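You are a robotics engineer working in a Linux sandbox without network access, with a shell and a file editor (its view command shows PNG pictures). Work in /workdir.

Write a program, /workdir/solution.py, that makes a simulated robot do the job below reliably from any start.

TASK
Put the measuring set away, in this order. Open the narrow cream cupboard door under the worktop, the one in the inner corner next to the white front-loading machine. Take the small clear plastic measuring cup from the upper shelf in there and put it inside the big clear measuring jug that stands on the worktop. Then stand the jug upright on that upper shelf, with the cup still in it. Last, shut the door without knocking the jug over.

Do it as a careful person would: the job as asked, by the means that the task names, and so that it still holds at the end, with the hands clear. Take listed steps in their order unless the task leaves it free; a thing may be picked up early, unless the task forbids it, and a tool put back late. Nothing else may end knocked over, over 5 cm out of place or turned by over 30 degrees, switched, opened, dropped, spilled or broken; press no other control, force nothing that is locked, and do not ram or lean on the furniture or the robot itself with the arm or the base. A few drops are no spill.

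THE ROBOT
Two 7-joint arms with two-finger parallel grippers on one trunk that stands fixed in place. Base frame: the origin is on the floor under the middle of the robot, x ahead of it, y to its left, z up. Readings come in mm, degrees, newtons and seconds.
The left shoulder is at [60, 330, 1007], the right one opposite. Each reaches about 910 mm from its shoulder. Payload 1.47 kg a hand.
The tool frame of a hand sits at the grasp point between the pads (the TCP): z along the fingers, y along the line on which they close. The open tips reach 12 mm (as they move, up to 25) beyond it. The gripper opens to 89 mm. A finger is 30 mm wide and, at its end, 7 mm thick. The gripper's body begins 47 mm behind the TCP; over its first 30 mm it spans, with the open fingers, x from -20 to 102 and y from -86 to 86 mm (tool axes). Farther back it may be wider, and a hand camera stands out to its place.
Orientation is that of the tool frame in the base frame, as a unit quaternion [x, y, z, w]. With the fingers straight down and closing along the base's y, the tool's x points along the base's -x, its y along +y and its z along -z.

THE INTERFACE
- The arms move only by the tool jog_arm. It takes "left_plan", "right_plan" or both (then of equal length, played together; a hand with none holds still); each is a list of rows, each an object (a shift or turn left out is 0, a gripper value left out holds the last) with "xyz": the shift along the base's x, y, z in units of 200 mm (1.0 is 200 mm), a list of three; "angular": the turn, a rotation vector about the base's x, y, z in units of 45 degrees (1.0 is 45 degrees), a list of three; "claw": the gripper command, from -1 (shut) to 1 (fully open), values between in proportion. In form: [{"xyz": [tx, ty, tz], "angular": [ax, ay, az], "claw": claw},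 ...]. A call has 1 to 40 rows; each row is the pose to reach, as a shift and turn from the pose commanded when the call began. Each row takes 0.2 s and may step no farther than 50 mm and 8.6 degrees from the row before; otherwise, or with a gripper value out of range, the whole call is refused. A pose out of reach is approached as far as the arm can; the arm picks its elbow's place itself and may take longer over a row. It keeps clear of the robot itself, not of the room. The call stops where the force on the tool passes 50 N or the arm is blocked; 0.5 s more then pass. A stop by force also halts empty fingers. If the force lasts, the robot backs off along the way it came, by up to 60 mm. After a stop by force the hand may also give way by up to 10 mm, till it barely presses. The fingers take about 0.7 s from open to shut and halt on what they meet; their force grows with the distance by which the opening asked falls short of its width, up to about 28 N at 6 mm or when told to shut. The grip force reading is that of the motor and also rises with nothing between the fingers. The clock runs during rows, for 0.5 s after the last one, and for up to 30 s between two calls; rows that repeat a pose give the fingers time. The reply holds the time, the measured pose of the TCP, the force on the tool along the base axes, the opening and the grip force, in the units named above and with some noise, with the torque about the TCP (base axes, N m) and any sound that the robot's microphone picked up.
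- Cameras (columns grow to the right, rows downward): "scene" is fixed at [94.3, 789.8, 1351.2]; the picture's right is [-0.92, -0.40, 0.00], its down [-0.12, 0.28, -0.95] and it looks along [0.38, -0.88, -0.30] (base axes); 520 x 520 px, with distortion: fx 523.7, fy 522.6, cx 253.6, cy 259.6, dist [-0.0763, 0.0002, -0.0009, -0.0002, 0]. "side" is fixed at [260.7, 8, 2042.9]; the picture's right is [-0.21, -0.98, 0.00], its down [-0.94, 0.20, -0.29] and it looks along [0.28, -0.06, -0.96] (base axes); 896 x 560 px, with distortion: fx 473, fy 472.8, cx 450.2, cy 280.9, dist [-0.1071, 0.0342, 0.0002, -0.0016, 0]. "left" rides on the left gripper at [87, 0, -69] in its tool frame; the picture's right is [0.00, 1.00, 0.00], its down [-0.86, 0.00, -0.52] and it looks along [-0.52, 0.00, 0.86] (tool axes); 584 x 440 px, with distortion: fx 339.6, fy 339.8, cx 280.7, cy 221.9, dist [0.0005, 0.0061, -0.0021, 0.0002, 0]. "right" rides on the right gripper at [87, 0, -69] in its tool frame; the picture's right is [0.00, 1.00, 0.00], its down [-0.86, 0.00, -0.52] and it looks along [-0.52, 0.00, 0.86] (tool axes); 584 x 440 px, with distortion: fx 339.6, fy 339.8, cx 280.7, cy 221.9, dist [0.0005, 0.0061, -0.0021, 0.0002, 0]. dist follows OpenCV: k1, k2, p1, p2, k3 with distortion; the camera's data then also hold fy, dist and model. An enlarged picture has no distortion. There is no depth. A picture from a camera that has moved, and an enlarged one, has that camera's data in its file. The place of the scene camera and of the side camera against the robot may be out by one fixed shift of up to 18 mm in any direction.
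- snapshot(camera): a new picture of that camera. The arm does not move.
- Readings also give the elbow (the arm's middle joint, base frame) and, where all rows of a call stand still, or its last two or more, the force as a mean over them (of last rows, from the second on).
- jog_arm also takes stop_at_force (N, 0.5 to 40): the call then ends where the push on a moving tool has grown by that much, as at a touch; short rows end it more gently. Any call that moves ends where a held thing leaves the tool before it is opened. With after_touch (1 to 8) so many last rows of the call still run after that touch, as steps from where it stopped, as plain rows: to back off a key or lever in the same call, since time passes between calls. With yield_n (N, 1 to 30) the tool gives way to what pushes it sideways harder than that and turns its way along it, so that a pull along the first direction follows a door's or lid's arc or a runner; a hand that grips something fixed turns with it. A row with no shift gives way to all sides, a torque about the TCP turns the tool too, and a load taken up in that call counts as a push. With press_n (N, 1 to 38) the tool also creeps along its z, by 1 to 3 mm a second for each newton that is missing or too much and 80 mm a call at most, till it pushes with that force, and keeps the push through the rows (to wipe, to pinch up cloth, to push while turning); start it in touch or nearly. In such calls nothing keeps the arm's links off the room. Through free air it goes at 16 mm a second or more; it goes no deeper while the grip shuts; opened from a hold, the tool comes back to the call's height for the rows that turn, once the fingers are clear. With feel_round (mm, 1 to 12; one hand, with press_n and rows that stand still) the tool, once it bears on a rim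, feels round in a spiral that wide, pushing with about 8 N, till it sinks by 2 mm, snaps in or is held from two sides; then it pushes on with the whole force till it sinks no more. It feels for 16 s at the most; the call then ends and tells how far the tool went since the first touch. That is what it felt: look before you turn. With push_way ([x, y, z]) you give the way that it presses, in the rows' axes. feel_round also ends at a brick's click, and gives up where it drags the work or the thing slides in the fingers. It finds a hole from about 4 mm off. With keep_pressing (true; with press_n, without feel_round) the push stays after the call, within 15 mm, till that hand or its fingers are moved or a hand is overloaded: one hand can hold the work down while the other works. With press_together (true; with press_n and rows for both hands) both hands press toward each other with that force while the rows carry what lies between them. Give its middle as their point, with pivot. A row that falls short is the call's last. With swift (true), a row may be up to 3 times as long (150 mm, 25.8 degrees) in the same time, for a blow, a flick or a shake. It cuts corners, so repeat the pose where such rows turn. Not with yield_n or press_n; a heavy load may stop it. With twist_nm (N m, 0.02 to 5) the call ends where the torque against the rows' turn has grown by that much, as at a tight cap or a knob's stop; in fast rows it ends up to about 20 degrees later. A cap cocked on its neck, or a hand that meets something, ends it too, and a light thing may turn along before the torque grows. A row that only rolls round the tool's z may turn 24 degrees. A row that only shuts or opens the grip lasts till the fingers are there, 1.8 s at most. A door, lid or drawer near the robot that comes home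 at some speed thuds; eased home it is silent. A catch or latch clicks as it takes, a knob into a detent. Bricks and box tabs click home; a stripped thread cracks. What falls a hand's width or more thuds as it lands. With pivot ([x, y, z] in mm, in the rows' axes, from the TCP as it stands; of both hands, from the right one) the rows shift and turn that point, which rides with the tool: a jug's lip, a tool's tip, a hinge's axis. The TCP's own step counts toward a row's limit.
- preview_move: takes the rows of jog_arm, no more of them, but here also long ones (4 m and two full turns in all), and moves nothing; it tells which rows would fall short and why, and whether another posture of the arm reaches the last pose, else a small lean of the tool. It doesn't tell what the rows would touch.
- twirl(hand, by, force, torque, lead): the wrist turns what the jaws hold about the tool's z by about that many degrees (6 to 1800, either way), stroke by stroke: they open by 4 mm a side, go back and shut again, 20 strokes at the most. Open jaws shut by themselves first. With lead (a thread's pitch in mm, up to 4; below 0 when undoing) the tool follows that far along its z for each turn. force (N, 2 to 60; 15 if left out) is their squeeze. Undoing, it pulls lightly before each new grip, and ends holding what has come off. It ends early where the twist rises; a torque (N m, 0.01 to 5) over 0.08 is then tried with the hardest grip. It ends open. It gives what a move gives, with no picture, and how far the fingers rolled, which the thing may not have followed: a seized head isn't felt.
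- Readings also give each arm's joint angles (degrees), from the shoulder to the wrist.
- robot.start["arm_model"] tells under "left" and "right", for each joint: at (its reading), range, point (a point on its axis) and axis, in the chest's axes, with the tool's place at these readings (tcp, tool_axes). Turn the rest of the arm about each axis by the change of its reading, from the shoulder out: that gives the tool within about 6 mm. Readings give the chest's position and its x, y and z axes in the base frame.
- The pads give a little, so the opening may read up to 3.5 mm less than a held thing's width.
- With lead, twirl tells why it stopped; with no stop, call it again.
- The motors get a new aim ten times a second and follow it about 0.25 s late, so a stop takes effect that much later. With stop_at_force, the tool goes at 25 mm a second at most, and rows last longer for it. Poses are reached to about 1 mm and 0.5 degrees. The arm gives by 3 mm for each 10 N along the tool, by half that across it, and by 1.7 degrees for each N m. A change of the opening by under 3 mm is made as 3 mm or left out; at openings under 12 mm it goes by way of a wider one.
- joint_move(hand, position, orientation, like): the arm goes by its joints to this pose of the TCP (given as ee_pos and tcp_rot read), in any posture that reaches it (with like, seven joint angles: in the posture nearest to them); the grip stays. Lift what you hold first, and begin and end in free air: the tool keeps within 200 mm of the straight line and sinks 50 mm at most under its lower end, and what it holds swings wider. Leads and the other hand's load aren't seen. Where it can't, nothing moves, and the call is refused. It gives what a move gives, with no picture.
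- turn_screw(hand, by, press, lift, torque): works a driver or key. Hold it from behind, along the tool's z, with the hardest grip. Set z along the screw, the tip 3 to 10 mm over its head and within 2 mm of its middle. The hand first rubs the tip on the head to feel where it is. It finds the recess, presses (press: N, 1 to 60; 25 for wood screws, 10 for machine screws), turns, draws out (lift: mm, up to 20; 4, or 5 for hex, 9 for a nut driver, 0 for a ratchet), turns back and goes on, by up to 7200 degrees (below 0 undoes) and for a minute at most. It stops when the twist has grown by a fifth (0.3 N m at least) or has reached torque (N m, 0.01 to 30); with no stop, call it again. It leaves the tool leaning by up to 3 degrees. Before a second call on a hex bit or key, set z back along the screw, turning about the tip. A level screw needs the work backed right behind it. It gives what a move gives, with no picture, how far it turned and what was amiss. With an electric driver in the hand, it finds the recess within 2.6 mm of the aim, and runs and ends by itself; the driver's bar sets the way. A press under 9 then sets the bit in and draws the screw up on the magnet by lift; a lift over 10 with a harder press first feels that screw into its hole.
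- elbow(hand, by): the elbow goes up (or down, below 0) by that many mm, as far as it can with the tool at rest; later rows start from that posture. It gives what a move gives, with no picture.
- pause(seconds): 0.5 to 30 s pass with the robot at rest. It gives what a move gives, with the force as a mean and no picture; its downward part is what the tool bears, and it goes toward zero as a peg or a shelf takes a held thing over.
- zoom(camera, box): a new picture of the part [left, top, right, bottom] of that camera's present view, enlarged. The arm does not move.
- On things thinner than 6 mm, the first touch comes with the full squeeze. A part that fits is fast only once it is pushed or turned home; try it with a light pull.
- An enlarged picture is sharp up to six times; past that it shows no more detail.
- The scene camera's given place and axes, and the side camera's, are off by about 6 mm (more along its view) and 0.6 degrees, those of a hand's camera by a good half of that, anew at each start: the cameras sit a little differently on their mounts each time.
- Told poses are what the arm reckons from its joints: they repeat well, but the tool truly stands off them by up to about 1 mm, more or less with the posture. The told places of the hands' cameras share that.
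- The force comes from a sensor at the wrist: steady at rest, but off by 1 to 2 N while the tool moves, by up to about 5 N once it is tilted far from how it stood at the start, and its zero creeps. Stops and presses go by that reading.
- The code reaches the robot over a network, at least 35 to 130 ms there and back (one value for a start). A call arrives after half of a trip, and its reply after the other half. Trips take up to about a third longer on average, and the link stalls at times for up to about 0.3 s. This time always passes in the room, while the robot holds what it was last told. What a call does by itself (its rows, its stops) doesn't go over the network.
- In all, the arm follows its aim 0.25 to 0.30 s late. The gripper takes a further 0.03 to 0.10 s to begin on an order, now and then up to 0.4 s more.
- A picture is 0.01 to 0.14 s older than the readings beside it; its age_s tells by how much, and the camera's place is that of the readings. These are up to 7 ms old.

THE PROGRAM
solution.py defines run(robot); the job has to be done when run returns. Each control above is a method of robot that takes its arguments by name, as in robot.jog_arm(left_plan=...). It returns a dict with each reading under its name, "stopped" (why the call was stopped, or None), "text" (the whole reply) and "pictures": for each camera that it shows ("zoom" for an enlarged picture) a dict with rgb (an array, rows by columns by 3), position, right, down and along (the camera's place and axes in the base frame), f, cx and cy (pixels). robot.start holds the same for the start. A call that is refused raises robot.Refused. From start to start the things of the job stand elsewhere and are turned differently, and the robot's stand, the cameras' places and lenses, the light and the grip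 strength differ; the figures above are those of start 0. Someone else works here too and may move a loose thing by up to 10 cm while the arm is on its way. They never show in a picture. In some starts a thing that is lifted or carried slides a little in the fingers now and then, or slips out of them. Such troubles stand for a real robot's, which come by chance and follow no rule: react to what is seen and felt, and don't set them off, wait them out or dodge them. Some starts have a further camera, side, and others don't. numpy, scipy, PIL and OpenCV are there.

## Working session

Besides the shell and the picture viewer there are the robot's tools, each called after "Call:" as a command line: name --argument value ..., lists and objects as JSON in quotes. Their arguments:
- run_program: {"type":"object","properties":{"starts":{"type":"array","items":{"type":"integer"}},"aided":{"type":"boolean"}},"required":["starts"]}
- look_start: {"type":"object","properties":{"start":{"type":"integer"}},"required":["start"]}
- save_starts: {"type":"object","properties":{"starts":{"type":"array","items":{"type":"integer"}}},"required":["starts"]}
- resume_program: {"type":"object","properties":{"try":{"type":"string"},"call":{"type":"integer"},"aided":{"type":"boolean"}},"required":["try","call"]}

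Start 0 reads:
clock: 0.0
left_ee_pos: [318.7, 35.5, 1271.9]
left_tcp_rot: [0.0, 1.0, 0.0, 0.0]
left_force: [0.0, 0.0, 0.0]
left_moment: [0.0, 0.0, 0.0]
left_finger_gap: 88.8
left_finger_force: 0.0
left_joint angles: [44.0, -2.5, 4.4, 67.2, 0.2, 115.3, -131.5]
left_elbow: [85.0, 300.0, 1302.1]
right_ee_pos: [304.4, -245.6, 1271.8]
right_tcp_rot: [0.0, 1.0, 0.0, 0.001]
right_force: [0.0, 0.0, 0.0]
right_moment: [0.0, 0.0, 0.0]
right_finger_gap: 88.8
right_finger_force: 0.0
right_joint angles: [69.9, -32.7, -24.5, 88.6, -15.2, 120.7, -139.1]
right_elbow: [39.9, -448.1, 1278.8]
chest position: [0.0, 0.0, 1007.0]
chest axes: [[1.0, 0.0002, 0.0], [-0.0002, 1.0, 0.0], [0.0, 0.0, 1.0]]
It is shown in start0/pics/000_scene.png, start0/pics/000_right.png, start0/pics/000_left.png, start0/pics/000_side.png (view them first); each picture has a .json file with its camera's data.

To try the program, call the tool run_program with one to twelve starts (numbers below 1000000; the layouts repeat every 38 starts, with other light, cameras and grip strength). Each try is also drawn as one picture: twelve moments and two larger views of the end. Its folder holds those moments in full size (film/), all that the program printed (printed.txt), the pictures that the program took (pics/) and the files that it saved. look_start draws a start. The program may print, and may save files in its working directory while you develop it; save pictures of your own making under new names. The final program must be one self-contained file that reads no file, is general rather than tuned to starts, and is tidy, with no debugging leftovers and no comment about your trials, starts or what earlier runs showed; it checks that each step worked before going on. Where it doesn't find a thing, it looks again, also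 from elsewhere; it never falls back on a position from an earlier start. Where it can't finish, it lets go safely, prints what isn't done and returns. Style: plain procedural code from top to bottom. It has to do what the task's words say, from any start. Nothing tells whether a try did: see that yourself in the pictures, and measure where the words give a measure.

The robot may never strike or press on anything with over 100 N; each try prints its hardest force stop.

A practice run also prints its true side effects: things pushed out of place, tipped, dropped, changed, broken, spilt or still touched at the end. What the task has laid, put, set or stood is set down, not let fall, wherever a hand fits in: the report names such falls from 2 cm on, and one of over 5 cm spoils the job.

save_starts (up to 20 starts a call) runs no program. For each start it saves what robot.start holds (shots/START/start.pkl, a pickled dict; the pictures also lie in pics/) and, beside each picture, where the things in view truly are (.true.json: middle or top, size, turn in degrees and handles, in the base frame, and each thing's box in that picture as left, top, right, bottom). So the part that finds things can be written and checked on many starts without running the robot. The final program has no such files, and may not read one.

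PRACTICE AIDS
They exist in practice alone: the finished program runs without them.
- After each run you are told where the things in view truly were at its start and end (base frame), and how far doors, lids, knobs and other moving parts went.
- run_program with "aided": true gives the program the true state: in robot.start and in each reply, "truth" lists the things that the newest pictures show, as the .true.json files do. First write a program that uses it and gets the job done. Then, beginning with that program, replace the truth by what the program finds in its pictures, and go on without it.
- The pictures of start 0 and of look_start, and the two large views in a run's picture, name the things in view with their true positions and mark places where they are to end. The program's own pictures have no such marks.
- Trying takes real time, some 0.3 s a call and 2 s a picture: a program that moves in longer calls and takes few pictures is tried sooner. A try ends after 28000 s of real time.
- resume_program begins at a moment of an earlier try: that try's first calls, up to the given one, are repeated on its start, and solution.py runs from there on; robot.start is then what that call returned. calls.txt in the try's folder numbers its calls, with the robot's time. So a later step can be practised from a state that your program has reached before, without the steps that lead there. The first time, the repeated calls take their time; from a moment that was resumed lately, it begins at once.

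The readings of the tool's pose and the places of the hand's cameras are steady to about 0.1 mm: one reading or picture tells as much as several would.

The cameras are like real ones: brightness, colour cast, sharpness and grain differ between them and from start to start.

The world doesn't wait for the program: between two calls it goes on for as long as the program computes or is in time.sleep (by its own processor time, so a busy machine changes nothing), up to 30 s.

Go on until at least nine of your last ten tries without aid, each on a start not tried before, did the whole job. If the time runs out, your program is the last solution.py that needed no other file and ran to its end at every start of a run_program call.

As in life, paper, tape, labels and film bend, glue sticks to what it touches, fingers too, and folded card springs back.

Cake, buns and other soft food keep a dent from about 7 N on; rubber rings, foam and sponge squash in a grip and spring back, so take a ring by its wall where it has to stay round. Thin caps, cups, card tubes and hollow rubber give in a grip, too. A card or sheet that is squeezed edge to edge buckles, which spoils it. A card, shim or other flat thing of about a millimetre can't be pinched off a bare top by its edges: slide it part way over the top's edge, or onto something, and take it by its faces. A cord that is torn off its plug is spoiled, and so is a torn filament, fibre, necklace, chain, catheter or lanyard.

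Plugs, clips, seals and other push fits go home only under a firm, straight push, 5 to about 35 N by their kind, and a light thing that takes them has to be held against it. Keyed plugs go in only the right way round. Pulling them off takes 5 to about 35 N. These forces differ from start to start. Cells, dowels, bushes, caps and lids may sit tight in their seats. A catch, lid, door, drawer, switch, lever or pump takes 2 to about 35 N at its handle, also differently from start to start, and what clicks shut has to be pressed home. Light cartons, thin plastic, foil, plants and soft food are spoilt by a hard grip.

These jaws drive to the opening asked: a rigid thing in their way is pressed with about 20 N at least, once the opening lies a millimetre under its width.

```bash
cd /workdir && ls -laR . | head -50 && cat start0/pics/*.json && python3 -c "import sys, cv2, numpy, scipy; print(sys.version, cv2.__version__, numpy.__version__, scipy.__version__)"; nproc; free -g; pip list 2>/dev/null
```

```text
.:
total 16
drwxr-xr-x  4 agent agent 4096 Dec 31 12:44 .
drwxr-xr-x 22 root  root  4096 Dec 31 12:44 ..
drwxr-xr-x  2 agent agent 4096 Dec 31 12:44 pics
drwxr-xr-x  3 agent agent 4096 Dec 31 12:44 start0

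./pics:
total 8
drwxr-xr-x 2 agent agent 4096 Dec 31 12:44 .
drwxr-xr-x 4 agent agent 4096 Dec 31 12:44 ..

./start0:
total 12
drwxr-xr-x 3 agent agent 4096 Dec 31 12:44 .
drwxr-xr-x 4 agent agent 4096 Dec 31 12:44 ..
drwxr-xr-x 2 agent agent 4096 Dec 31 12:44 pics

./start0/pics:
total 1812
drwxr-xr-x 2 agent agent   4096 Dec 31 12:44 .
drwxr-xr-x 3 agent agent   4096 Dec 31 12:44 ..
-rw-r--r-- 1 agent agent    268 Jan  1  1970 000_left.json
-rw-r--r-- 1 agent agent 341088 Jan  1  1970 000_left.png
-rw-r--r-- 1 agent agent    274 Jan  1  1970 000_right.json
-rw-r--r-- 1 agent agent 394598 Jan  1  1970 000_right.png
-rw-r--r-- 1 agent agent    275 Jan  1  1970 000_scene.json
-rw-r--r-- 1 agent agent 394694 Jan  1  1970 000_scene.png
-rw-r--r-- 1 agent agent    274 Jan  1  1970 000_side.json
-rw-r--r-- 1 agent agent 690964 Jan  1  1970 000_side.png
{"position": [232.3, 35.0, 1340.5], "right": [-0.0012, 1.0, -0.0007], "down": [0.8561, 0.0014, 0.5168], "along": [0.5168, 0.0, -0.8561], "f": 339.6, "cx": 280.7, "cy": 221.9, "fy": 339.8, "dist": [0.0005, 0.0061, -0.0021, 0.0002, 0], "model": "radial", "age_s": 0.035}{"position": [218.8, -245.6, 1342.3], "right": [-0.0009, 1.0, -0.0014], "down": [0.8549, 0.0016, 0.5189], "along": [0.5189, -0.0007, -0.8549], "f": 339.6, "cx": 280.7, "cy": 221.9, "fy": 339.8, "dist": [0.0005, 0.0061, -0.0021, 0.0002, 0], "model": "radial", "age_s": 0.013}{"position": [94.3, 789.8, 1351.2], "right": [-0.9186, -0.3953, 0.0], "down": [-0.1203, 0.2795, -0.9526], "along": [0.3765, -0.875, -0.3043], "f": 523.7, "cx": 253.6, "cy": 259.6, "fy": 522.6, "dist": [-0.0763, 0.0002, -0.0009, -0.0002, 0], "model": "radial", "age_s": 0.035}{"position": [260.7, 8.0, 2042.9], "right": [-0.2108, -0.9775, 0.0], "down": [-0.9364, 0.2019, -0.2869], "along": [0.2805, -0.0605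, -0.9579], "f": 473.0, "cx": 450.2, "cy": 280.9, "fy": 472.8, "dist": [-0.1071, 0.0342, 0.0002, -0.0016, 0], "model": "radial", "age_s": 0.032}3.13.15 (main, Aug  5 2026, 12:25:43) [GCC 15.3.0] 4.12.0 2.3.5 1.16.1
2
               total        used        free      shared  buff/cache   available
Mem:               3           0           3           0           0           3
Swap:              0           0           0
```

View /workdir/start0/pics/000_scene.png

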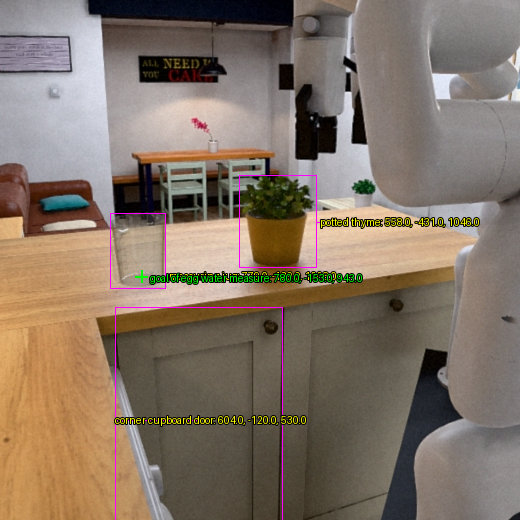

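View /workdir/start0/pics/000_side.png

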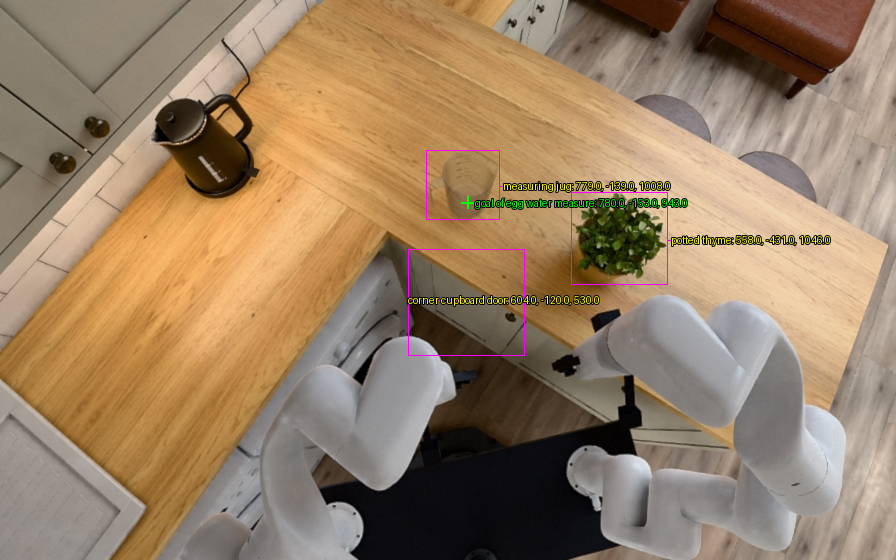

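View /workdir/start0/pics/000_left.png

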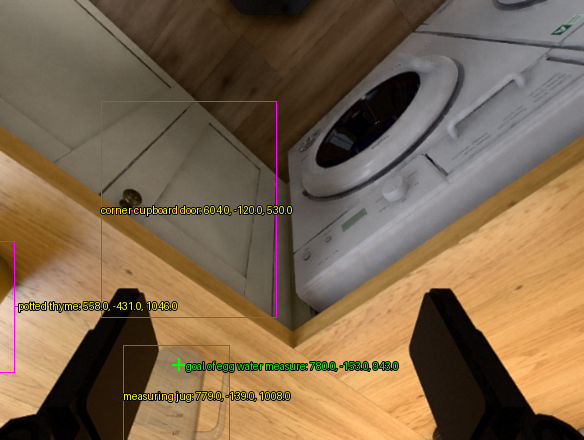

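View /workdir/start0/pics/000_right.png

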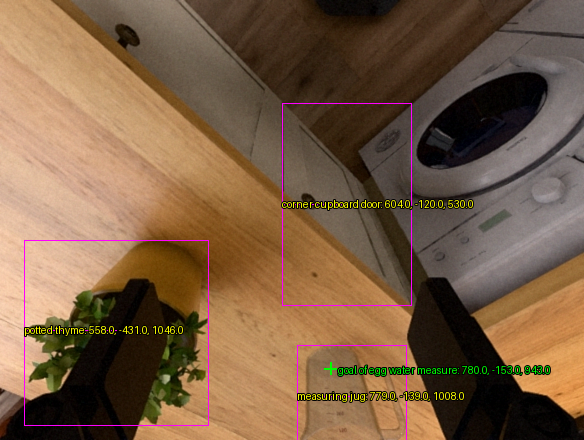

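Call:
save_starts --starts '[0,1,2,3,4,5,6,7,8,9,10,11,12,13,14,15,16,17,18,19]'

```text
shots/0: start.pkl, pics/000_scene.true.json, pics/000_right.true.json, pics/000_left.true.json, pics/000_side.true.json
shots/1: start.pkl, pics/000_scene.true.json, pics/000_right.true.json, pics/000_left.true.json, pics/000_side.true.json
shots/2: start.pkl, pics/000_scene.true.json, pics/000_right.true.json, pics/000_left.true.json, pics/000_side.true.json
shots/3: start.pkl, pics/000_scene.true.json, pics/000_right.true.json, pics/000_left.true.json, pics/000_side.true.json
shots/4: start.pkl, pics/000_scene.true.json, pics/000_right.true.json, pics/000_left.true.json, pics/000_side.true.json
shots/5: start.pkl, pics/000_scene.true.json, pics/000_right.true.json, pics/000_left.true.json, pics/000_side.true.json
shots/6: start.pkl, pics/000_scene.true.json, pics/000_right.true.json, pics/000_left.true.json, pics/000_side.true.json
shots/7: start.pkl, pics/000_scene.true.json, pics/000_right.true.json, pics/000_left.true.json, pics/000_side.true.json
shots/8: start.pkl, pics/000_scene.true.json, pics/000_right.true.json, pics/000_left.true.json, pics/000_side.true.json
shots/9: start.pkl, pics/000_scene.true.json, pics/000_right.true.json, pics/000_left.true.json, pics/000_side.true.json
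shots/10: start.pkl, pics/000_scene.true.json, pics/000_right.true.json, pics/000_left.true.json, pics/000_side.true.json
shots/11: start.pkl, pics/000_scene.true.json, pics/000_right.true.json, pics/000_left.true.json, pics/000_side.true.json
shots/12: start.pkl, pics/000_scene.true.json, pics/000_right.true.json, pics/000_left.true.json, pics/000_side.true.json
shots/13: start.pkl, pics/000_scene.true.json, pics/000_right.true.json, pics/000_left.true.json, pics/000_side.true.json
shots/14: start.pkl, pics/000_scene.true.json, pics/000_right.true.json, pics/000_left.true.json, pics/000_side.true.json
shots/15: start.pkl, pics/000_scene.true.json, pics/000_right.true.json, pics/000_left.true.json, pics/000_side.true.json
shots/16: start.pkl, pics/000_scene.true.json, pics/000_right.true.json, pics/000_left.true.json, pics/000_side.true.json
shots/17: start.pkl, pics/000_scene.true.json, pics/000_right.true.json, pics/000_left.true.json, pics/000_side.true.json
shots/18: start.pkl, pics/000_scene.true.json, pics/000_right.true.json, pics/000_left.true.json, pics/000_side.true.json
shots/19: start.pkl, pics/000_scene.true.json, pics/000_right.true.json, pics/000_left.true.json, pics/000_side.true.json
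```

```bash
cd /workdir && ls -R shots | head -40; cat shots/0/pics/*.true.json; python3 -c "
import pickle
d=pickle.load(open('shots/0/start.pkl','rb'))
for k,v in d.items():
    if k=='pictures':
        for c,p in v.items(): print(c,{a:(b if a!='rgb' else b.shape) for a,b in p.items()})
    else: print(k,repr(v))
"
```

```text
shots:
0
1
10
11
12
13
14
15
16
17
18
19
2
3
4
5
6
7
8
9

shots/0:
pics
start.pkl

shots/0/pics:
000_left.json
000_left.png
000_left.true.json
000_right.json
000_right.png
000_right.true.json
000_scene.json
000_scene.png
000_scene.true.json
000_side.json
000_side.png
000_side.true.json

{"time_s": 0.0, "things": [{"name": "corner cupboard door", "centre": [604.0, -120.0, 530.0], "handles": [[478.0, -202.0, 852.0]], "moves": "turns", "axis": [0.0, 0.0, -1.0], "pivot": [729.0, 15.0, 170.0], "now": 0.0, "shut_open": [0.0, 72.0], "box": [101, 101, 276, 317]}, {"name": "measuring jug", "centre": [779.0, -139.0, 1008.0], "size": [173.0, 120.0, 145.0], "yaw": 95.0, "tilt": 0, "foot_top_z": [936.0, 1081.0], "handles": [[772.0, -59.0, 1016.0]], "box": [123, 345, 229, 452]}, {"name": "potted thyme", "centre": [558.0, -431.0, 1046.0], "size": [193.0, 198.0, 220.0], "yaw": -135.0, "tilt": 0, "foot_top_z": [936.0, 1156.0], "box": [-25, 241, 14, 372]}]}{"time_s": 0.0, "things": [{"name": "corner cupboard door", "centre": [604.0, -120.0, 530.0], "handles": [[478.0, -202.0, 852.0]], "moves": "turns", "axis": [0.0, 0.0, -1.0], "pivot": [729.0, 15.0, 170.0], "now": 0.0, "shut_open": [0.0, 72.0], "box": [282, 103, 411, 305]}, {"name": "measuring jug", "centre": [779.0, -139.0, 1008.0], "size": [173.0, 120.0, 145.0], "yaw": 95.0, "tilt": 0, "foot_top_z": [936.0, 1081.0], "handles": [[772.0, -59.0, 1016.0]], "box": [297, 345, 406, 452]}, {"name": "potted thyme", "centre":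 [558.0, -431.0, 1046.0], "size": [193.0, 198.0, 220.0], "yaw": -135.0, "tilt": 0, "foot_top_z": [936.0, 1156.0], "box": [24, 240, 208, 425]}]}{"time_s": 0.0, "things": [{"name": "corner cupboard door", "centre": [604.0, -120.0, 530.0], "handles": [[478.0, -202.0, 852.0]], "moves": "turns", "axis": [0.0, 0.0, -1.0], "pivot": [729.0, 15.0, 170.0], "now": 0.0, "shut_open": [0.0, 72.0], "box": [115, 307, 282, 534]}, {"name": "measuring jug", "centre": [779.0, -139.0, 1008.0], "size": [173.0, 120.0, 145.0], "yaw": 95.0, "tilt": 0, "foot_top_z": [936.0, 1081.0], "handles": [[772.0, -59.0, 1016.0]], "box": [110, 213, 165, 288]}, {"name": "potted thyme", "centre": [558.0, -431.0, 1046.0], "size": [193.0, 198.0, 220.0], "yaw": -135.0, "tilt": 0, "foot_top_z": [936.0, 1156.0], "box": [239, 175, 316, 267]}]}{"time_s": 0.0, "things": [{"name": "corner cupboard door", "centre": [604.0, -120.0, 530.0], "handles": [[478.0, -202.0, 852.0]], "moves": "turns", "axis": [0.0, 0.0, -1.0], "pivot": [729.0, 15.0, 170.0], "now": 0.0, "shut_open": [0.0, 72.0], "box": [408, 249, 524, 355]}, {"name": "measuring jug", "centre": [779.0, -139.0, 1008.0], "size": [173.0, 120.0, 145.0], "yaw": 95.0, "tilt": 0, "foot_top_z": [936.0, 1081.0], "handles": [[772.0, -59.0, 1016.0]], "box": [426, 150, 499, 219]}, {"name": "potted thyme", "centre": [558.0, -431.0, 1046.0], "size": [193.0, 198.0, 220.0], "yaw": -135.0, "tilt": 0, "foot_top_z": [936.0, 1156.0], "box": [571, 192, 667, 284]}]}stopped None
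text 'clock: 0.0\nleft_ee_pos: [318.7, 35.5, 1271.9]\nleft_tcp_rot: [0.0, 1.0, 0.0, 0.0]\nleft_force: [0.0, 0.0, 0.0]\nleft_moment: [0.0, 0.0, 0.0]\nleft_finger_gap: 88.8\nleft_finger_force: 0.0\nleft_joint angles: [44.0, -2.5, 4.4, 67.2, 0.2, 115.3, -131.5]\nleft_elbow: [85.0, 300.0, 1302.1]\nright_ee_pos: [304.4, -245.6, 1271.8]\nright_tcp_rot: [0.0, 1.0, 0.0, 0.001]\nright_force: [0.0, 0.0, 0.0]\nright_moment: [0.0, 0.0, 0.0]\nright_finger_gap: 88.8\nright_finger_force: 0.0\nright_joint angles: [69.9, -32.7, -24.5, 88.6, -15.2, 120.7, -139.1]\nright_elbow: [39.9, -448.1, 1278.8]\nchest position: [0.0, 0.0, 1007.0]\nchest axes: [[1.0, 0.0002, 0.0], [-0.0002, 1.0, 0.0], [0.0, 0.0, 1.0]]'
clock 0.0
left_ee_pos [318.7, 35.5, 1271.9]
left_tcp_rot [0.0, 1.0, 0.0, 0.0]
left_force [0.0, 0.0, 0.0]
left_moment [0.0, 0.0, 0.0]
left_finger_gap 88.8
left_finger_force 0.0
left_joint angles [44.0, -2.5, 4.4, 67.2, 0.2, 115.3, -131.5]
left_elbow [85.0, 300.0, 1302.1]
right_ee_pos [304.4, -245.6, 1271.8]
right_tcp_rot [0.0, 1.0, 0.0, 0.001]
right_force [0.0, 0.0, 0.0]
right_moment [0.0, 0.0, 0.0]
right_finger_gap 88.8
right_finger_force 0.0
right_joint angles [69.9, -32.7, -24.5, 88.6, -15.2, 120.7, -139.1]
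right_elbow [39.9, -448.1, 1278.8]
chest position [0.0, 0.0, 1007.0]
chest axes [[1.0, 0.0002, 0.0], [-0.0002, 1.0, 0.0], [0.0, 0.0, 1.0]]
scene {'position': array([  94.3,  789.8, 1351.2]), 'right': array([-0.9186, -0.3953,  0.    ]), 'down': array([-0.1203,  0.2795, -0.9526]), 'along': array([ 0.3765, -0.875 , -0.3043]), 'f': 523.7, 'cx': 253.6, 'cy': 259.6, 'fy': 522.6, 'dist': array([-0.0763,  0.0002, -0.0009, -0.0002,  0.    ]), 'model': 'radial', 'age_s': 0.035, 'rgb': (520, 520, 3)}
right {'position': array([ 218.8, -245.6, 1342.3]), 'right': array([-9.0e-04,  1.0e+00, -1.4e-03]), 'down': array([0.8549, 0.0016, 0.5189]), 'along': array([ 5.189e-01, -7.000e-04, -8.549e-01]), 'f': 339.6, 'cx': 280.7, 'cy': 221.9, 'fy': 339.8, 'dist': array([ 0.0005,  0.0061, -0.0021,  0.0002,  0.    ]), 'model': 'radial', 'age_s': 0.013, 'rgb': (440, 584, 3)}
left {'position': array([ 232.3,   35. , 1340.5]), 'right': array([-1.2e-03,  1.0e+00, -7.0e-04]), 'down': array([0.8561, 0.0014, 0.5168]), 'along': array([ 0.5168,  0.    , -0.8561]), 'f': 339.6, 'cx': 280.7, 'cy': 221.9, 'fy': 339.8, 'dist': array([ 0.0005,  0.0061, -0.0021,  0.0002,  0.    ]), 'model': 'radial', 'age_s': 0.035, 'rgb': (440, 584, 3)}
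side {'position': array([ 260.7,    8. , 2042.9]), 'right': array([-0.2108, -0.9775,  0.    ]), 'down': array([-0.9364,  0.2019, -0.2869]), 'along': array([ 0.2805, -0.0605, -0.9579]), 'f': 473.0, 'cx': 450.2, 'cy': 280.9, 'fy': 472.8, 'dist': array([-0.1071,  0.0342,  0.0002, -0.0016,  0.    ]), 'model': 'radial', 'age_s': 0.032, 'rgb': (560, 896, 3)}
arm_model {'left': {'at': [43.98, -2.54, 4.44, 67.19, 0.22, 115.33, -131.46], 'range': [[-175.0, 175.0], [-116.0, 118.0], [-175.0, 175.0], [-3.0, 181.0], [-175.0, 175.0], [-95.0, 178.0], [-175.0, 175.0]], 'point': [[60.0, 330.0, 0.0], [60.0, 330.0, 0.0], [50.6, 339.0, 292.7], [85.5, 299.8, 295.0], [268.3, 92.6, 511.7], [268.3, 92.6, 511.7], [318.7, 35.7, 414.7]], 'axis': [[0.0, 0.0, -1.0], [0.6944, 0.7196, 0.0], [0.0319, -0.0308, -0.999], [0.7479, 0.6638, 0.0034], [-0.5988, 0.6768, -0.4282], [0.749, 0.6626, -0.0001], [-0.0002, 0.0003, 1.0]], 'slides': [False, False, False, False, False, False, False], 'tcp': [318.7, 35.6, 265.0], 'tool_axes': [[-1.0, -0.0005, -0.0002], [-0.0005, 1.0, -0.0003], [0.0002, -0.0003, -1.0]]}, 'right': {'at': [69.89, -32.65, -24.54, 88.63, -15.24, 120.66, -139.07], 'range': [[-175.0, 175.0], [-116.0, 118.0], [-175.0, 175.0], [-3.0, 181.0], [-175.0, 175.0], [-95.0, 178.0], [-175.0, 175.0]], 'point': [[60.0, -330.0, 0.0], [60.0, -330.0, 0.0], [5.7, -478.4, 246.7], [40.0, -448.2, 272.5], [246.5, -295.3, 511.7], [246.5, -295.3, 511.7], [304.1, -245.5, 414.8]], 'axis': [[0.0, 0.0, 1.0], [-0.939, 0.3438, 0.0], [-0.1855, -0.5066, 0.842], [-0.734, 0.6411, 0.224], [0.6487, 0.5642, 0.5108], [-0.6554, 0.7553, -0.002], [0.0021, -0.0008, -1.0]], 'slides': [False, False, False, False, False, False, False], 'tcp': [304.5, -245.6, 265.0], 'tool_axes': [[-1.0, -0.0003, -0.0021], [-0.0003, 1.0, -0.0008], [0.0021,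 -0.0008, -1.0]]}}
```

Call:
save_starts --starts '[20,21,22,23,24,25,26,27,28,29,30,31,32,33,34,35,36,37,38,39]'

```text
shots/20: start.pkl, pics/000_scene.true.json, pics/000_right.true.json, pics/000_left.true.json, pics/000_side.true.json
shots/21: start.pkl, pics/000_scene.true.json, pics/000_right.true.json, pics/000_left.true.json, pics/000_side.true.json
shots/22: start.pkl, pics/000_scene.true.json, pics/000_right.true.json, pics/000_left.true.json, pics/000_side.true.json
shots/23: start.pkl, pics/000_scene.true.json, pics/000_right.true.json, pics/000_left.true.json, pics/000_side.true.json
shots/24: start.pkl, pics/000_scene.true.json, pics/000_right.true.json, pics/000_left.true.json, pics/000_side.true.json
shots/25: start.pkl, pics/000_scene.true.json, pics/000_right.true.json, pics/000_left.true.json, pics/000_side.true.json
shots/26: start.pkl, pics/000_scene.true.json, pics/000_right.true.json, pics/000_left.true.json, pics/000_side.true.json
shots/27: start.pkl, pics/000_scene.true.json, pics/000_right.true.json, pics/000_left.true.json, pics/000_side.true.json
shots/28: start.pkl, pics/000_scene.true.json, pics/000_right.true.json, pics/000_left.true.json, pics/000_side.true.json
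shots/29: start.pkl, pics/000_scene.true.json, pics/000_right.true.json, pics/000_left.true.json, pics/000_side.true.json
shots/30: start.pkl, pics/000_scene.true.json, pics/000_right.true.json, pics/000_left.true.json, pics/000_side.true.json
shots/31: start.pkl, pics/000_scene.true.json, pics/000_right.true.json, pics/000_left.true.json, pics/000_side.true.json
shots/32: start.pkl, pics/000_scene.true.json, pics/000_right.true.json, pics/000_left.true.json, pics/000_side.true.json
shots/33: start.pkl, pics/000_scene.true.json, pics/000_right.true.json, pics/000_left.true.json, pics/000_side.true.json
shots/34: start.pkl, pics/000_scene.true.json, pics/000_right.true.json, pics/000_left.true.json, pics/000_side.true.json
shots/35: start.pkl, pics/000_scene.true.json, pics/000_right.true.json, pics/000_left.true.json, pics/000_side.true.json
shots/36: start.pkl, pics/000_scene.true.json, pics/000_right.true.json, pics/000_left.true.json, pics/000_side.true.json
shots/37: start.pkl, pics/000_scene.true.json, pics/000_right.true.json, pics/000_left.true.json, pics/000_side.true.json
shots/38: start.pkl, pics/000_scene.true.json, pics/000_right.true.json, pics/000_left.true.json, pics/000_side.true.json
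shots/39: start.pkl, pics/000_scene.true.json, pics/000_right.true.json, pics/000_left.true.json, pics/000_side.true.json
```

```bash
cd /workdir && mkdir -p dev && cat > dev/summ.py <<'E'
import pickle, json, glob, numpy as np
for s in range(40):
    d=pickle.load(open(f'shots/{s}/start.pkl','rb'))
    T={}
    for f in glob.glob(f'shots/{s}/pics/*.true.json'):
        for t in json.load(open(f))['things']: T[t['name']]=t
    D=T['corner cupboard door']
    p=np.array(D['pivot']);h=np.array(D['handles'][0]);c=np.array(D['centre'])
    ang=np.degrees(np.arctan2(*(h-p)[1::-1]))
    print(s,list(d['pictures']),'piv',p,'knob',h,'ang %.1f'%ang,'r %.1f'%np.linalg.norm((h-p)[:2]),D['now'],D['shut_open'])
    for n,t in T.items():
        if n!='corner cupboard door': print('     ',n,t['centre'],t.get('size'),t.get('yaw'),t.get('handles'))
    print('     ',d['left_ee_pos'],d['right_ee_pos'],d['chest position'],d['pictures']['scene']['position'])
E
python3 dev/summ.py
```

```text
0 ['scene', 'right', 'left', 'side'] piv [729.  15. 170.] knob [ 478. -202.  852.] ang -139.2 r 331.8 0.0 [0.0, 72.0]
      measuring jug [779.0, -139.0, 1008.0] [173.0, 120.0, 145.0] 95.0 [[772.0, -59.0, 1016.0]]
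      potted thyme [558.0, -431.0, 1046.0] [193.0, 198.0, 220.0] -135.0 None
      [318.7, 35.5, 1271.9] [304.4, -245.6, 1271.8] [0.0, 0.0, 1007.0] [  94.3  789.8 1351.2]
1 ['scene', 'right', 'left', 'side'] piv [729. -56. 170.] knob [ 478. -273.  852.] ang -139.2 r 331.8 0.0 [0.0, 72.0]
      measuring jug [652.0, -425.0, 1008.0] [173.0, 120.0, 145.0] 160.0 [[576.0, -398.0, 1016.0]]
      [319.8, 21.7, 1297.1] [271.8, -281.7, 1300.0] [-0.1, -0.1, 1006.9] [ 244.1  787.5 1342.9]
2 ['scene', 'right', 'left', 'side'] piv [941. -56. 170.] knob [ 690. -273.  852.] ang -139.2 r 331.8 0.0 [0.0, 72.0]
      measuring jug [626.0, -443.0, 1008.0] [173.0, 120.0, 145.0] 145.0 [[560.0, -397.0, 1016.0]]
      [320.5, 4.8, 1271.4] [302.6, -247.0, 1272.2] [0.0, 0.2, 1007.0] [ 475.9  773.7 1277.6]
3 ['scene', 'right', 'left', 'side'] piv [729. -56. 170.] knob [ 478. -273.  852.] ang -139.2 r 331.8 0.0 [0.0, 72.0]
      measuring jug [755.0, -468.0, 1008.0] [173.0, 120.0, 145.0] -127.0 [[707.0, -533.0, 1016.0]]
      [321.2, -4.0, 1272.1] [241.8, -210.8, 1329.6] [0.0, 0.1, 1007.0] [  95.1 1537.1 1439.1]
4 ['scene', 'right', 'left', 'side'] piv [729.  15. 170.] knob [ 478. -202.  852.] ang -139.2 r 331.8 0.0 [0.0, 72.0]
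      measuring jug [642.0, -237.0, 1008.0] [173.0, 120.0, 145.0] -163.0 [[565.0, -261.0, 1016.0]]
      [319.2, 25.6, 1272.2] [329.1, -212.0, 1271.7] [-0.1, 0.1, 1007.1] [ 211.   845.9 1330.6]
5 ['scene', 'right', 'left', 'side'] piv [729.  15. 170.] knob [ 478. -202.  852.] ang -139.2 r 331.8 0.0 [0.0, 72.0]
      measuring jug [824.0, -247.0, 1008.0] [173.0, 120.0, 145.0] 59.0 [[866.0, -178.0, 1016.0]]
      [318.2, 34.6, 1271.9] [309.3, -238.8, 1272.0] [0.1, -0.1, 1006.9] [ 256.8  831.4 1391.3]
6 ['scene', 'right', 'left', 'side'] piv [799. -56. 170.] knob [ 548. -273.  852.] ang -139.2 r 331.8 0.0 [0.0, 72.0]
      measuring jug [742.0, -182.0, 1008.0] [173.0, 120.0, 145.0] -167.0 [[663.0, -200.0, 1016.0]]
      [318.3, 40.8, 1272.7] [266.3, -178.2, 1300.3] [-0.0, 0.1, 1007.2] [ 317.1  839.7 1135.5]
7 ['scene', 'right', 'left', 'side'] piv [729. -56. 170.] knob [ 478. -273.  852.] ang -139.2 r 331.8 0.0 [0.0, 72.0]
      measuring jug [778.0, -97.0, 1008.0] [173.0, 120.0, 145.0] 123.0 [[734.0, -29.0, 1016.0]]
      [315.5, 55.1, 1272.0] [322.5, -222.5, 1271.7] [-0.1, 0.1, 1007.1] [ 172.9 1162.7 1414.3]
8 ['scene', 'right', 'left', 'side'] piv [729.  15. 170.] knob [ 478. -202.  852.] ang -139.2 r 331.8 0.0 [0.0, 72.0]
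      measuring jug [710.0, -168.0, 1008.0] [173.0, 120.0, 145.0] 178.0 [[630.0, -165.0, 1016.0]]
      potted thyme [577.0, -450.0, 1046.0] [193.0, 198.0, 220.0] -135.0 None
      [307.9, 89.1, 1271.8] [306.8, -243.4, 1271.5] [-0.0, -0.1, 1007.0] [ 246.4  838.4 1363.4]
9 ['scene', 'right', 'left', 'side'] piv [870. 156. 170.] knob [619. -61. 852.] ang -139.2 r 331.8 0.0 [0.0, 72.0]
      measuring jug [674.0, -141.0, 1008.0] [173.0, 120.0, 145.0] -172.0 [[594.0, -153.0, 1016.0]]
      [297.0, 120.3, 1272.1] [305.3, -96.6, 1271.7] [0.0, -0.1, 1007.0] [-120.6 1123.4 1240.5]
10 ['scene', 'right', 'left', 'side'] piv [729.  15. 170.] knob [ 478. -202.  852.] ang -139.2 r 331.8 0.0 [0.0, 72.0]
      measuring jug [853.0, -32.0, 1008.0] [173.0, 120.0, 145.0] 23.0 [[927.0, 0.0, 1016.0]]
      [313.4, 65.1, 1272.0] [316.3, -231.5, 1272.1] [0.0, -0.2, 1006.9] [  23.4  850.1 1134. ]
11 ['scene', 'right', 'left', 'side'] piv [729. -56. 170.] knob [ 478. -273.  852.] ang -139.2 r 331.8 0.0 [0.0, 72.0]
      measuring jug [638.0, -189.0, 1008.0] [173.0, 120.0, 145.0] 39.0 [[700.0, -138.0, 1016.0]]
      [320.1, 10.8, 1272.0] [318.4, -227.4, 1271.9] [0.1, 0.0, 1007.0] [ 386.5  875.8 1161.1]
12 ['scene', 'right', 'left', 'side'] piv [799.  85. 170.] knob [ 548. -132.  852.] ang -139.2 r 331.8 0.0 [0.0, 72.0]
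      measuring jug [578.0, -236.0, 1008.0] [173.0, 120.0, 145.0] 87.0 [[583.0, -155.0, 1016.0]]
      [307.9, 88.1, 1271.9] [290.5, -134.9, 1271.6] [0.2, 0.1, 1006.9] [ 125.4  841.2 1274.3]
13 ['scene', 'right', 'left', 'side'] piv [605. 525. 170.] knob [581. 194. 852.] ang -94.1 r 331.9 0.0 [0.0, 72.0]
      measuring jug [662.0, 270.0, 1008.0] [173.0, 120.0, 145.0] -62.0 [[699.0, 199.0, 1016.0]]
      [303.4, 399.1, 1304.0] [319.7, 18.1, 1271.6] [-0.0, 0.0, 1007.2] [  189.4 -1137.7  1202.4]
14 ['scene', 'right', 'left', 'side'] piv [729. -56. 170.] knob [ 478. -273.  852.] ang -139.2 r 331.8 0.0 [0.0, 72.0]
      measuring jug [403.0, -495.0, 1008.0] [173.0, 120.0, 145.0] 74.0 [[425.0, -418.0, 1016.0]]
      [320.1, 10.4, 1271.8] [276.6, -276.8, 1272.2] [0.1, 0.1, 1007.1] [ 509.2  813.4 1204.1]
15 ['scene', 'right', 'left', 'side'] piv [729.  15. 170.] knob [ 478. -202.  852.] ang -139.2 r 331.8 0.0 [0.0, 72.0]
      measuring jug [654.0, -150.0, 1008.0] [173.0, 120.0, 145.0] 162.0 [[578.0, -125.0, 1016.0]]
      [315.8, 51.7, 1271.9] [317.0, -229.2, 1272.3] [0.1, -0.1, 1006.9] [  64.6  771.8 1350.2]
16 ['scene', 'right', 'left', 'side'] piv [729.  15. 170.] knob [ 478. -202.  852.] ang -139.2 r 331.8 0.0 [0.0, 72.0]
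      measuring jug [732.0, -65.0, 1008.0] [173.0, 120.0, 145.0] -145.0 [[666.0, -111.0, 1016.0]]
      [307.8, 88.9, 1271.3] [339.0, -195.9, 1271.9] [0.1, -0.0, 1007.1] [ 273.1  878.2 1331.8]
17 ['scene', 'right', 'left', 'side'] piv [729.  15. 170.] knob [ 478. -202.  852.] ang -139.2 r 331.8 0.0 [0.0, 72.0]
      measuring jug [807.0, -357.0, 1008.0] [173.0, 120.0, 145.0] 139.0 [[747.0, -304.0, 1016.0]]
      [314.8, 58.0, 1272.2] [284.4, -268.8, 1271.9] [-0.0, -0.1, 1006.8] [ -992.4 -1074.4  1576.4]
18 ['scene', 'right', 'left', 'side'] piv [729.  15. 170.] knob [ 478. -202.  852.] ang -139.2 r 331.8 0.0 [0.0, 72.0]
      measuring jug [669.0, -425.0, 1008.0] [173.0, 120.0, 145.0] 81.0 [[681.0, -345.0, 1016.0]]
      [316.1, 47.5, 1272.0] [306.6, -243.5, 1272.1] [-0.1, 0.0, 1006.8] [-1012.5 -1080.9  1469.4]
19 ['scene', 'right', 'left', 'side'] piv [835.  50. 170.] knob [ 584. -167.  852.] ang -139.2 r 331.8 0.0 [0.0, 72.0]
      measuring jug [523.0, -353.0, 1008.0] [173.0, 120.0, 145.0] 120.0 [[483.0, -284.0, 1016.0]]
      [314.7, 60.8, 1272.2] [244.0, -207.9, 1338.4] [0.2, 0.1, 1006.8] [ 304.3  793.7 1420.4]
20 ['scene', 'right', 'left', 'side'] piv [729. -56. 170.] knob [ 478. -273.  852.] ang -139.2 r 331.8 0.0 [0.0, 72.0]
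      measuring jug [787.0, -84.0, 1008.0] [173.0, 120.0, 145.0] -64.0 [[822.0, -156.0, 1016.0]]
      [319.5, 22.5, 1272.2] [268.7, -175.0, 1319.5] [0.2, 0.1, 1006.9] [ 139.  1190.4 1308.2]
21 ['scene', 'right', 'left', 'side'] piv [835.  50. 170.] knob [ 584. -167.  852.] ang -139.2 r 331.8 0.0 [0.0, 72.0]
      measuring jug [775.0, -295.0, 1008.0] [173.0, 120.0, 145.0] -154.0 [[702.0, -330.0, 1016.0]]
      [314.9, 60.3, 1271.9] [266.4, -176.8, 1323.6] [0.1, -0.1, 1006.9] [ 131.6  803.2 1196.6]
22 ['scene', 'right', 'left', 'side'] piv [ 799. -127.  170.] knob [ 548. -344.  852.] ang -139.2 r 331.8 0.0 [0.0, 72.0]
      measuring jug [610.0, -421.0, 1008.0] [173.0, 120.0, 145.0] 144.0 [[544.0, -374.0, 1016.0]]
      [320.5, 1.5, 1272.1] [237.3, -311.4, 1319.8] [0.1, -0.0, 1007.1] [ -506.9 -1087.9  1430.6]
23 ['scene', 'right', 'left', 'side'] piv [799. -56. 170.] knob [ 548. -273.  852.] ang -139.2 r 331.8 0.0 [0.0, 72.0]
      measuring jug [768.0, -206.0, 1008.0] [173.0, 120.0, 145.0] -14.0 [[846.0, -225.0, 1016.0]]
      [320.5, 11.2, 1271.8] [282.1, -270.7, 1272.1] [0.0, -0.0, 1006.9] [ 366.7  812.3 1249.3]
24 ['scene', 'right', 'left', 'side'] piv [799.  15. 170.] knob [ 548. -202.  852.] ang -139.2 r 331.8 0.0 [0.0, 72.0]
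      measuring jug [715.0, -209.0, 1008.0] [173.0, 120.0, 145.0] -89.0 [[717.0, -289.0, 1016.0]]
      [315.1, 57.6, 1271.9] [250.2, -200.4, 1331.6] [0.0, -0.1, 1007.0] [ 290.1  823.6 1317.3]
25 ['scene', 'right', 'left', 'side'] piv [729. -56. 170.] knob [ 478. -273.  852.] ang -139.2 r 331.8 0.0 [0.0, 72.0]
      measuring jug [823.0, -220.0, 1008.0] [173.0, 120.0, 145.0] 7.0 [[903.0, -210.0, 1016.0]]
      [319.5, 18.6, 1271.4] [261.3, -185.2, 1298.8] [0.0, -0.0, 1006.9] [ 160.8 1154.1 1418.7]
26 ['scene', 'right', 'left', 'side'] piv [505. 525. 170.] knob [481. 194. 852.] ang -94.1 r 331.9 0.0 [0.0, 72.0]
      measuring jug [670.0, 536.0, 1008.0] [173.0, 120.0, 145.0] 170.0 [[591.0, 550.0, 1016.0]]
      [341.5, 408.9, 1272.0] [320.0, 9.6, 1271.2] [-0.1, -0.0, 1007.0] [ 440.5  213.  2031.7]
27 ['scene', 'right', 'left', 'side'] piv [729.  15. 170.] knob [ 478. -202.  852.] ang -139.2 r 331.8 0.0 [0.0, 72.0]
      measuring jug [802.0, -134.0, 1008.0] [173.0, 120.0, 145.0] 5.0 [[882.0, -127.0, 1016.0]]
      [309.6, 83.5, 1272.1] [341.3, -193.1, 1272.0] [0.1, 0.0, 1006.9] [ 207.1  902.6 1188.6]
28 ['scene', 'right', 'left', 'side'] piv [799.  85. 170.] knob [ 548. -132.  852.] ang -139.2 r 331.8 0.0 [0.0, 72.0]
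      measuring jug [734.0, -178.0, 1008.0] [173.0, 120.0, 145.0] 89.0 [[735.0, -98.0, 1016.0]]
      [307.5, 90.1, 1272.4] [350.4, -174.7, 1272.4] [-0.1, -0.1, 1006.9] [  84.8  823.6 1254.5]
29 ['scene', 'right', 'left', 'side'] piv [764.  50. 170.] knob [ 513. -167.  852.] ang -139.2 r 331.8 0.0 [0.0, 72.0]
      measuring jug [653.0, -185.0, 1008.0] [173.0, 120.0, 145.0] -62.0 [[691.0, -256.0, 1016.0]]
      [302.6, 104.5, 1301.9] [265.4, -180.0, 1322.5] [0.0, 0.0, 1007.1] [ 164.8  847.7 1261.6]
30 ['scene', 'right', 'left', 'side'] piv [799.  15. 170.] knob [ 548. -202.  852.] ang -139.2 r 331.8 0.0 [0.0, 72.0]
      measuring jug [861.0, -412.0, 1008.0] [173.0, 120.0, 145.0] -26.0 [[933.0, -447.0, 1016.0]]
      [316.6, 49.0, 1272.1] [240.9, -211.2, 1307.3] [-0.0, 0.2, 1007.0] [ 367.9  878.7 1205.8]
31 ['scene', 'right', 'left', 'side'] piv [799.  15. 170.] knob [ 548. -202.  852.] ang -139.2 r 331.8 0.0 [0.0, 72.0]
      measuring jug [708.0, -277.0, 1008.0] [173.0, 120.0, 145.0] -52.0 [[757.0, -340.0, 1016.0]]
      [312.9, 68.8, 1307.2] [325.1, -218.5, 1271.7] [-0.1, -0.1, 1007.0] [ 441.5  911.7 1188.4]
32 ['scene', 'right', 'left', 'side'] piv [729.  15. 170.] knob [ 478. -202.  852.] ang -139.2 r 331.8 0.0 [0.0, 72.0]
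      measuring jug [624.0, -352.0, 1008.0] [173.0, 120.0, 145.0] 96.0 [[615.0, -272.0, 1016.0]]
      [387.5, 55.2, 1271.6] [326.1, -216.7, 1271.9] [-0.1, -0.2, 1007.1] [ 229.3 1213.6 1426.8]
33 ['scene', 'right', 'left', 'side'] piv [799.  85. 170.] knob [ 548. -132.  852.] ang -139.2 r 331.8 0.0 [0.0, 72.0]
      measuring jug [760.0, -251.0, 1008.0] [173.0, 120.0, 145.0] 21.0 [[836.0, -222.0, 1016.0]]
      [300.1, 111.7, 1271.9] [346.8, -182.0, 1271.9] [0.2, -0.0, 1006.9] [ 116.  1162.8 1489.9]
34 ['scene', 'right', 'left', 'side'] piv [729. -56. 170.] knob [ 478. -273.  852.] ang -139.2 r 331.8 0.0 [0.0, 72.0]
      measuring jug [722.0, -229.0, 1008.0] [173.0, 120.0, 145.0] 14.0 [[800.0, -210.0, 1016.0]]
      [318.3, 33.7, 1271.3] [315.2, -232.3, 1271.7] [-0.0, -0.0, 1007.0] [ 198.8  762.3 1387.2]
35 ['scene', 'right', 'left', 'side'] piv [729. -56. 170.] knob [ 478. -273.  852.] ang -139.2 r 331.8 0.0 [0.0, 72.0]
      measuring jug [781.0, -214.0, 1008.0] [173.0, 120.0, 145.0] 87.0 [[785.0, -133.0, 1016.0]]
      [315.1, 60.3, 1303.5] [234.2, -218.3, 1343.9] [0.1, 0.0, 1007.4] [ 168.5  815.8 1205.5]
36 ['scene', 'right', 'left', 'side'] piv [799.  14. 170.] knob [ 548. -203.  852.] ang -139.2 r 331.8 0.0 [0.0, 72.0]
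      measuring jug [746.0, -149.0, 1008.0] [173.0, 120.0, 145.0] -110.0 [[718.0, -225.0, 1016.0]]
      [316.6, 49.2, 1271.4] [279.3, -155.9, 1292.4] [-0.1, -0.0, 1007.0] [ 197.5  810.8 1285.8]
37 ['scene', 'right', 'left', 'side'] piv [729.  15. 170.] knob [ 478. -202.  852.] ang -139.2 r 331.8 0.0 [0.0, 72.0]
      measuring jug [678.0, -332.0, 1008.0] [173.0, 120.0, 145.0] -9.0 [[758.0, -345.0, 1016.0]]
      [319.5, 24.9, 1272.0] [295.9, -256.7, 1272.5] [0.0, 0.1, 1007.1] [ 285.6 1225.8 1360.3]
38 ['scene', 'right', 'left', 'side'] piv [729.  15. 170.] knob [ 478. -202.  852.] ang -139.2 r 331.8 0.0 [0.0, 72.0]
      measuring jug [779.0, -139.0, 1008.0] [173.0, 120.0, 145.0] 95.0 [[772.0, -59.0, 1016.0]]
      potted thyme [558.0, -431.0, 1046.0] [193.0, 198.0, 220.0] -135.0 None
      [311.6, 75.7, 1301.7] [310.8, -238.0, 1272.0] [-0.2, 0.0, 1007.1] [   2.3 1076.5 1555.8]
39 ['scene', 'right', 'left', 'side'] piv [729. -56. 170.] knob [ 478. -273.  852.] ang -139.2 r 331.8 0.0 [0.0, 72.0]
      measuring jug [652.0, -425.0, 1008.0] [173.0, 120.0, 145.0] 160.0 [[576.0, -398.0, 1016.0]]
      [320.0, 0.2, 1271.6] [331.1, -374.6, 1272.2] [-0.1, -0.2, 1007.0] [ 134.9  776.5 1230.9]
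```

```bash
cd /workdir && cat > dev/mont.py <<'E'
import sys, cv2, numpy as np
def mont(files,out,cols,w,labels=None):
    ims=[]
    for i,f in enumerate(files):
        im=cv2.imread(f) if isinstance(f,str) else f
        h=int(im.shape[0]*w/im.shape[1])
        im=cv2.resize(im,(w,h),interpolation=cv2.INTER_AREA)
        if labels: cv2.putText(im,str(labels[i]),(5,18),0,0.6,(0,255,255),2)
        ims.append(im)
    H=max(i.shape[0] for i in ims)
    ims=[np.pad(i,((0,H-i.shape[0]),(0,0),(0,0))) for i in ims]
    while len(ims)%cols: ims.append(np.zeros_like(ims[0]))
    cv2.imwrite(out,np.vstack([np.hstack(ims[i:i+cols]) for i in range(0,len(ims),cols)]))
if __name__=='__main__':
    mont(sys.argv[4:],sys.argv[1],int(sys.argv[2]),int(sys.argv[3]),[f[-28:] for f in sys.argv[4:]])
E
python3 dev/mont.py dev/m1.png 3 584 shots/{2,9,13,22,26,14}/pics/000_left.png; python3 dev/mont.py dev/m2.png 3 640 shots/{2,9,13,22,26,14}/pics/000_side.png
```

```text
(no output)
```

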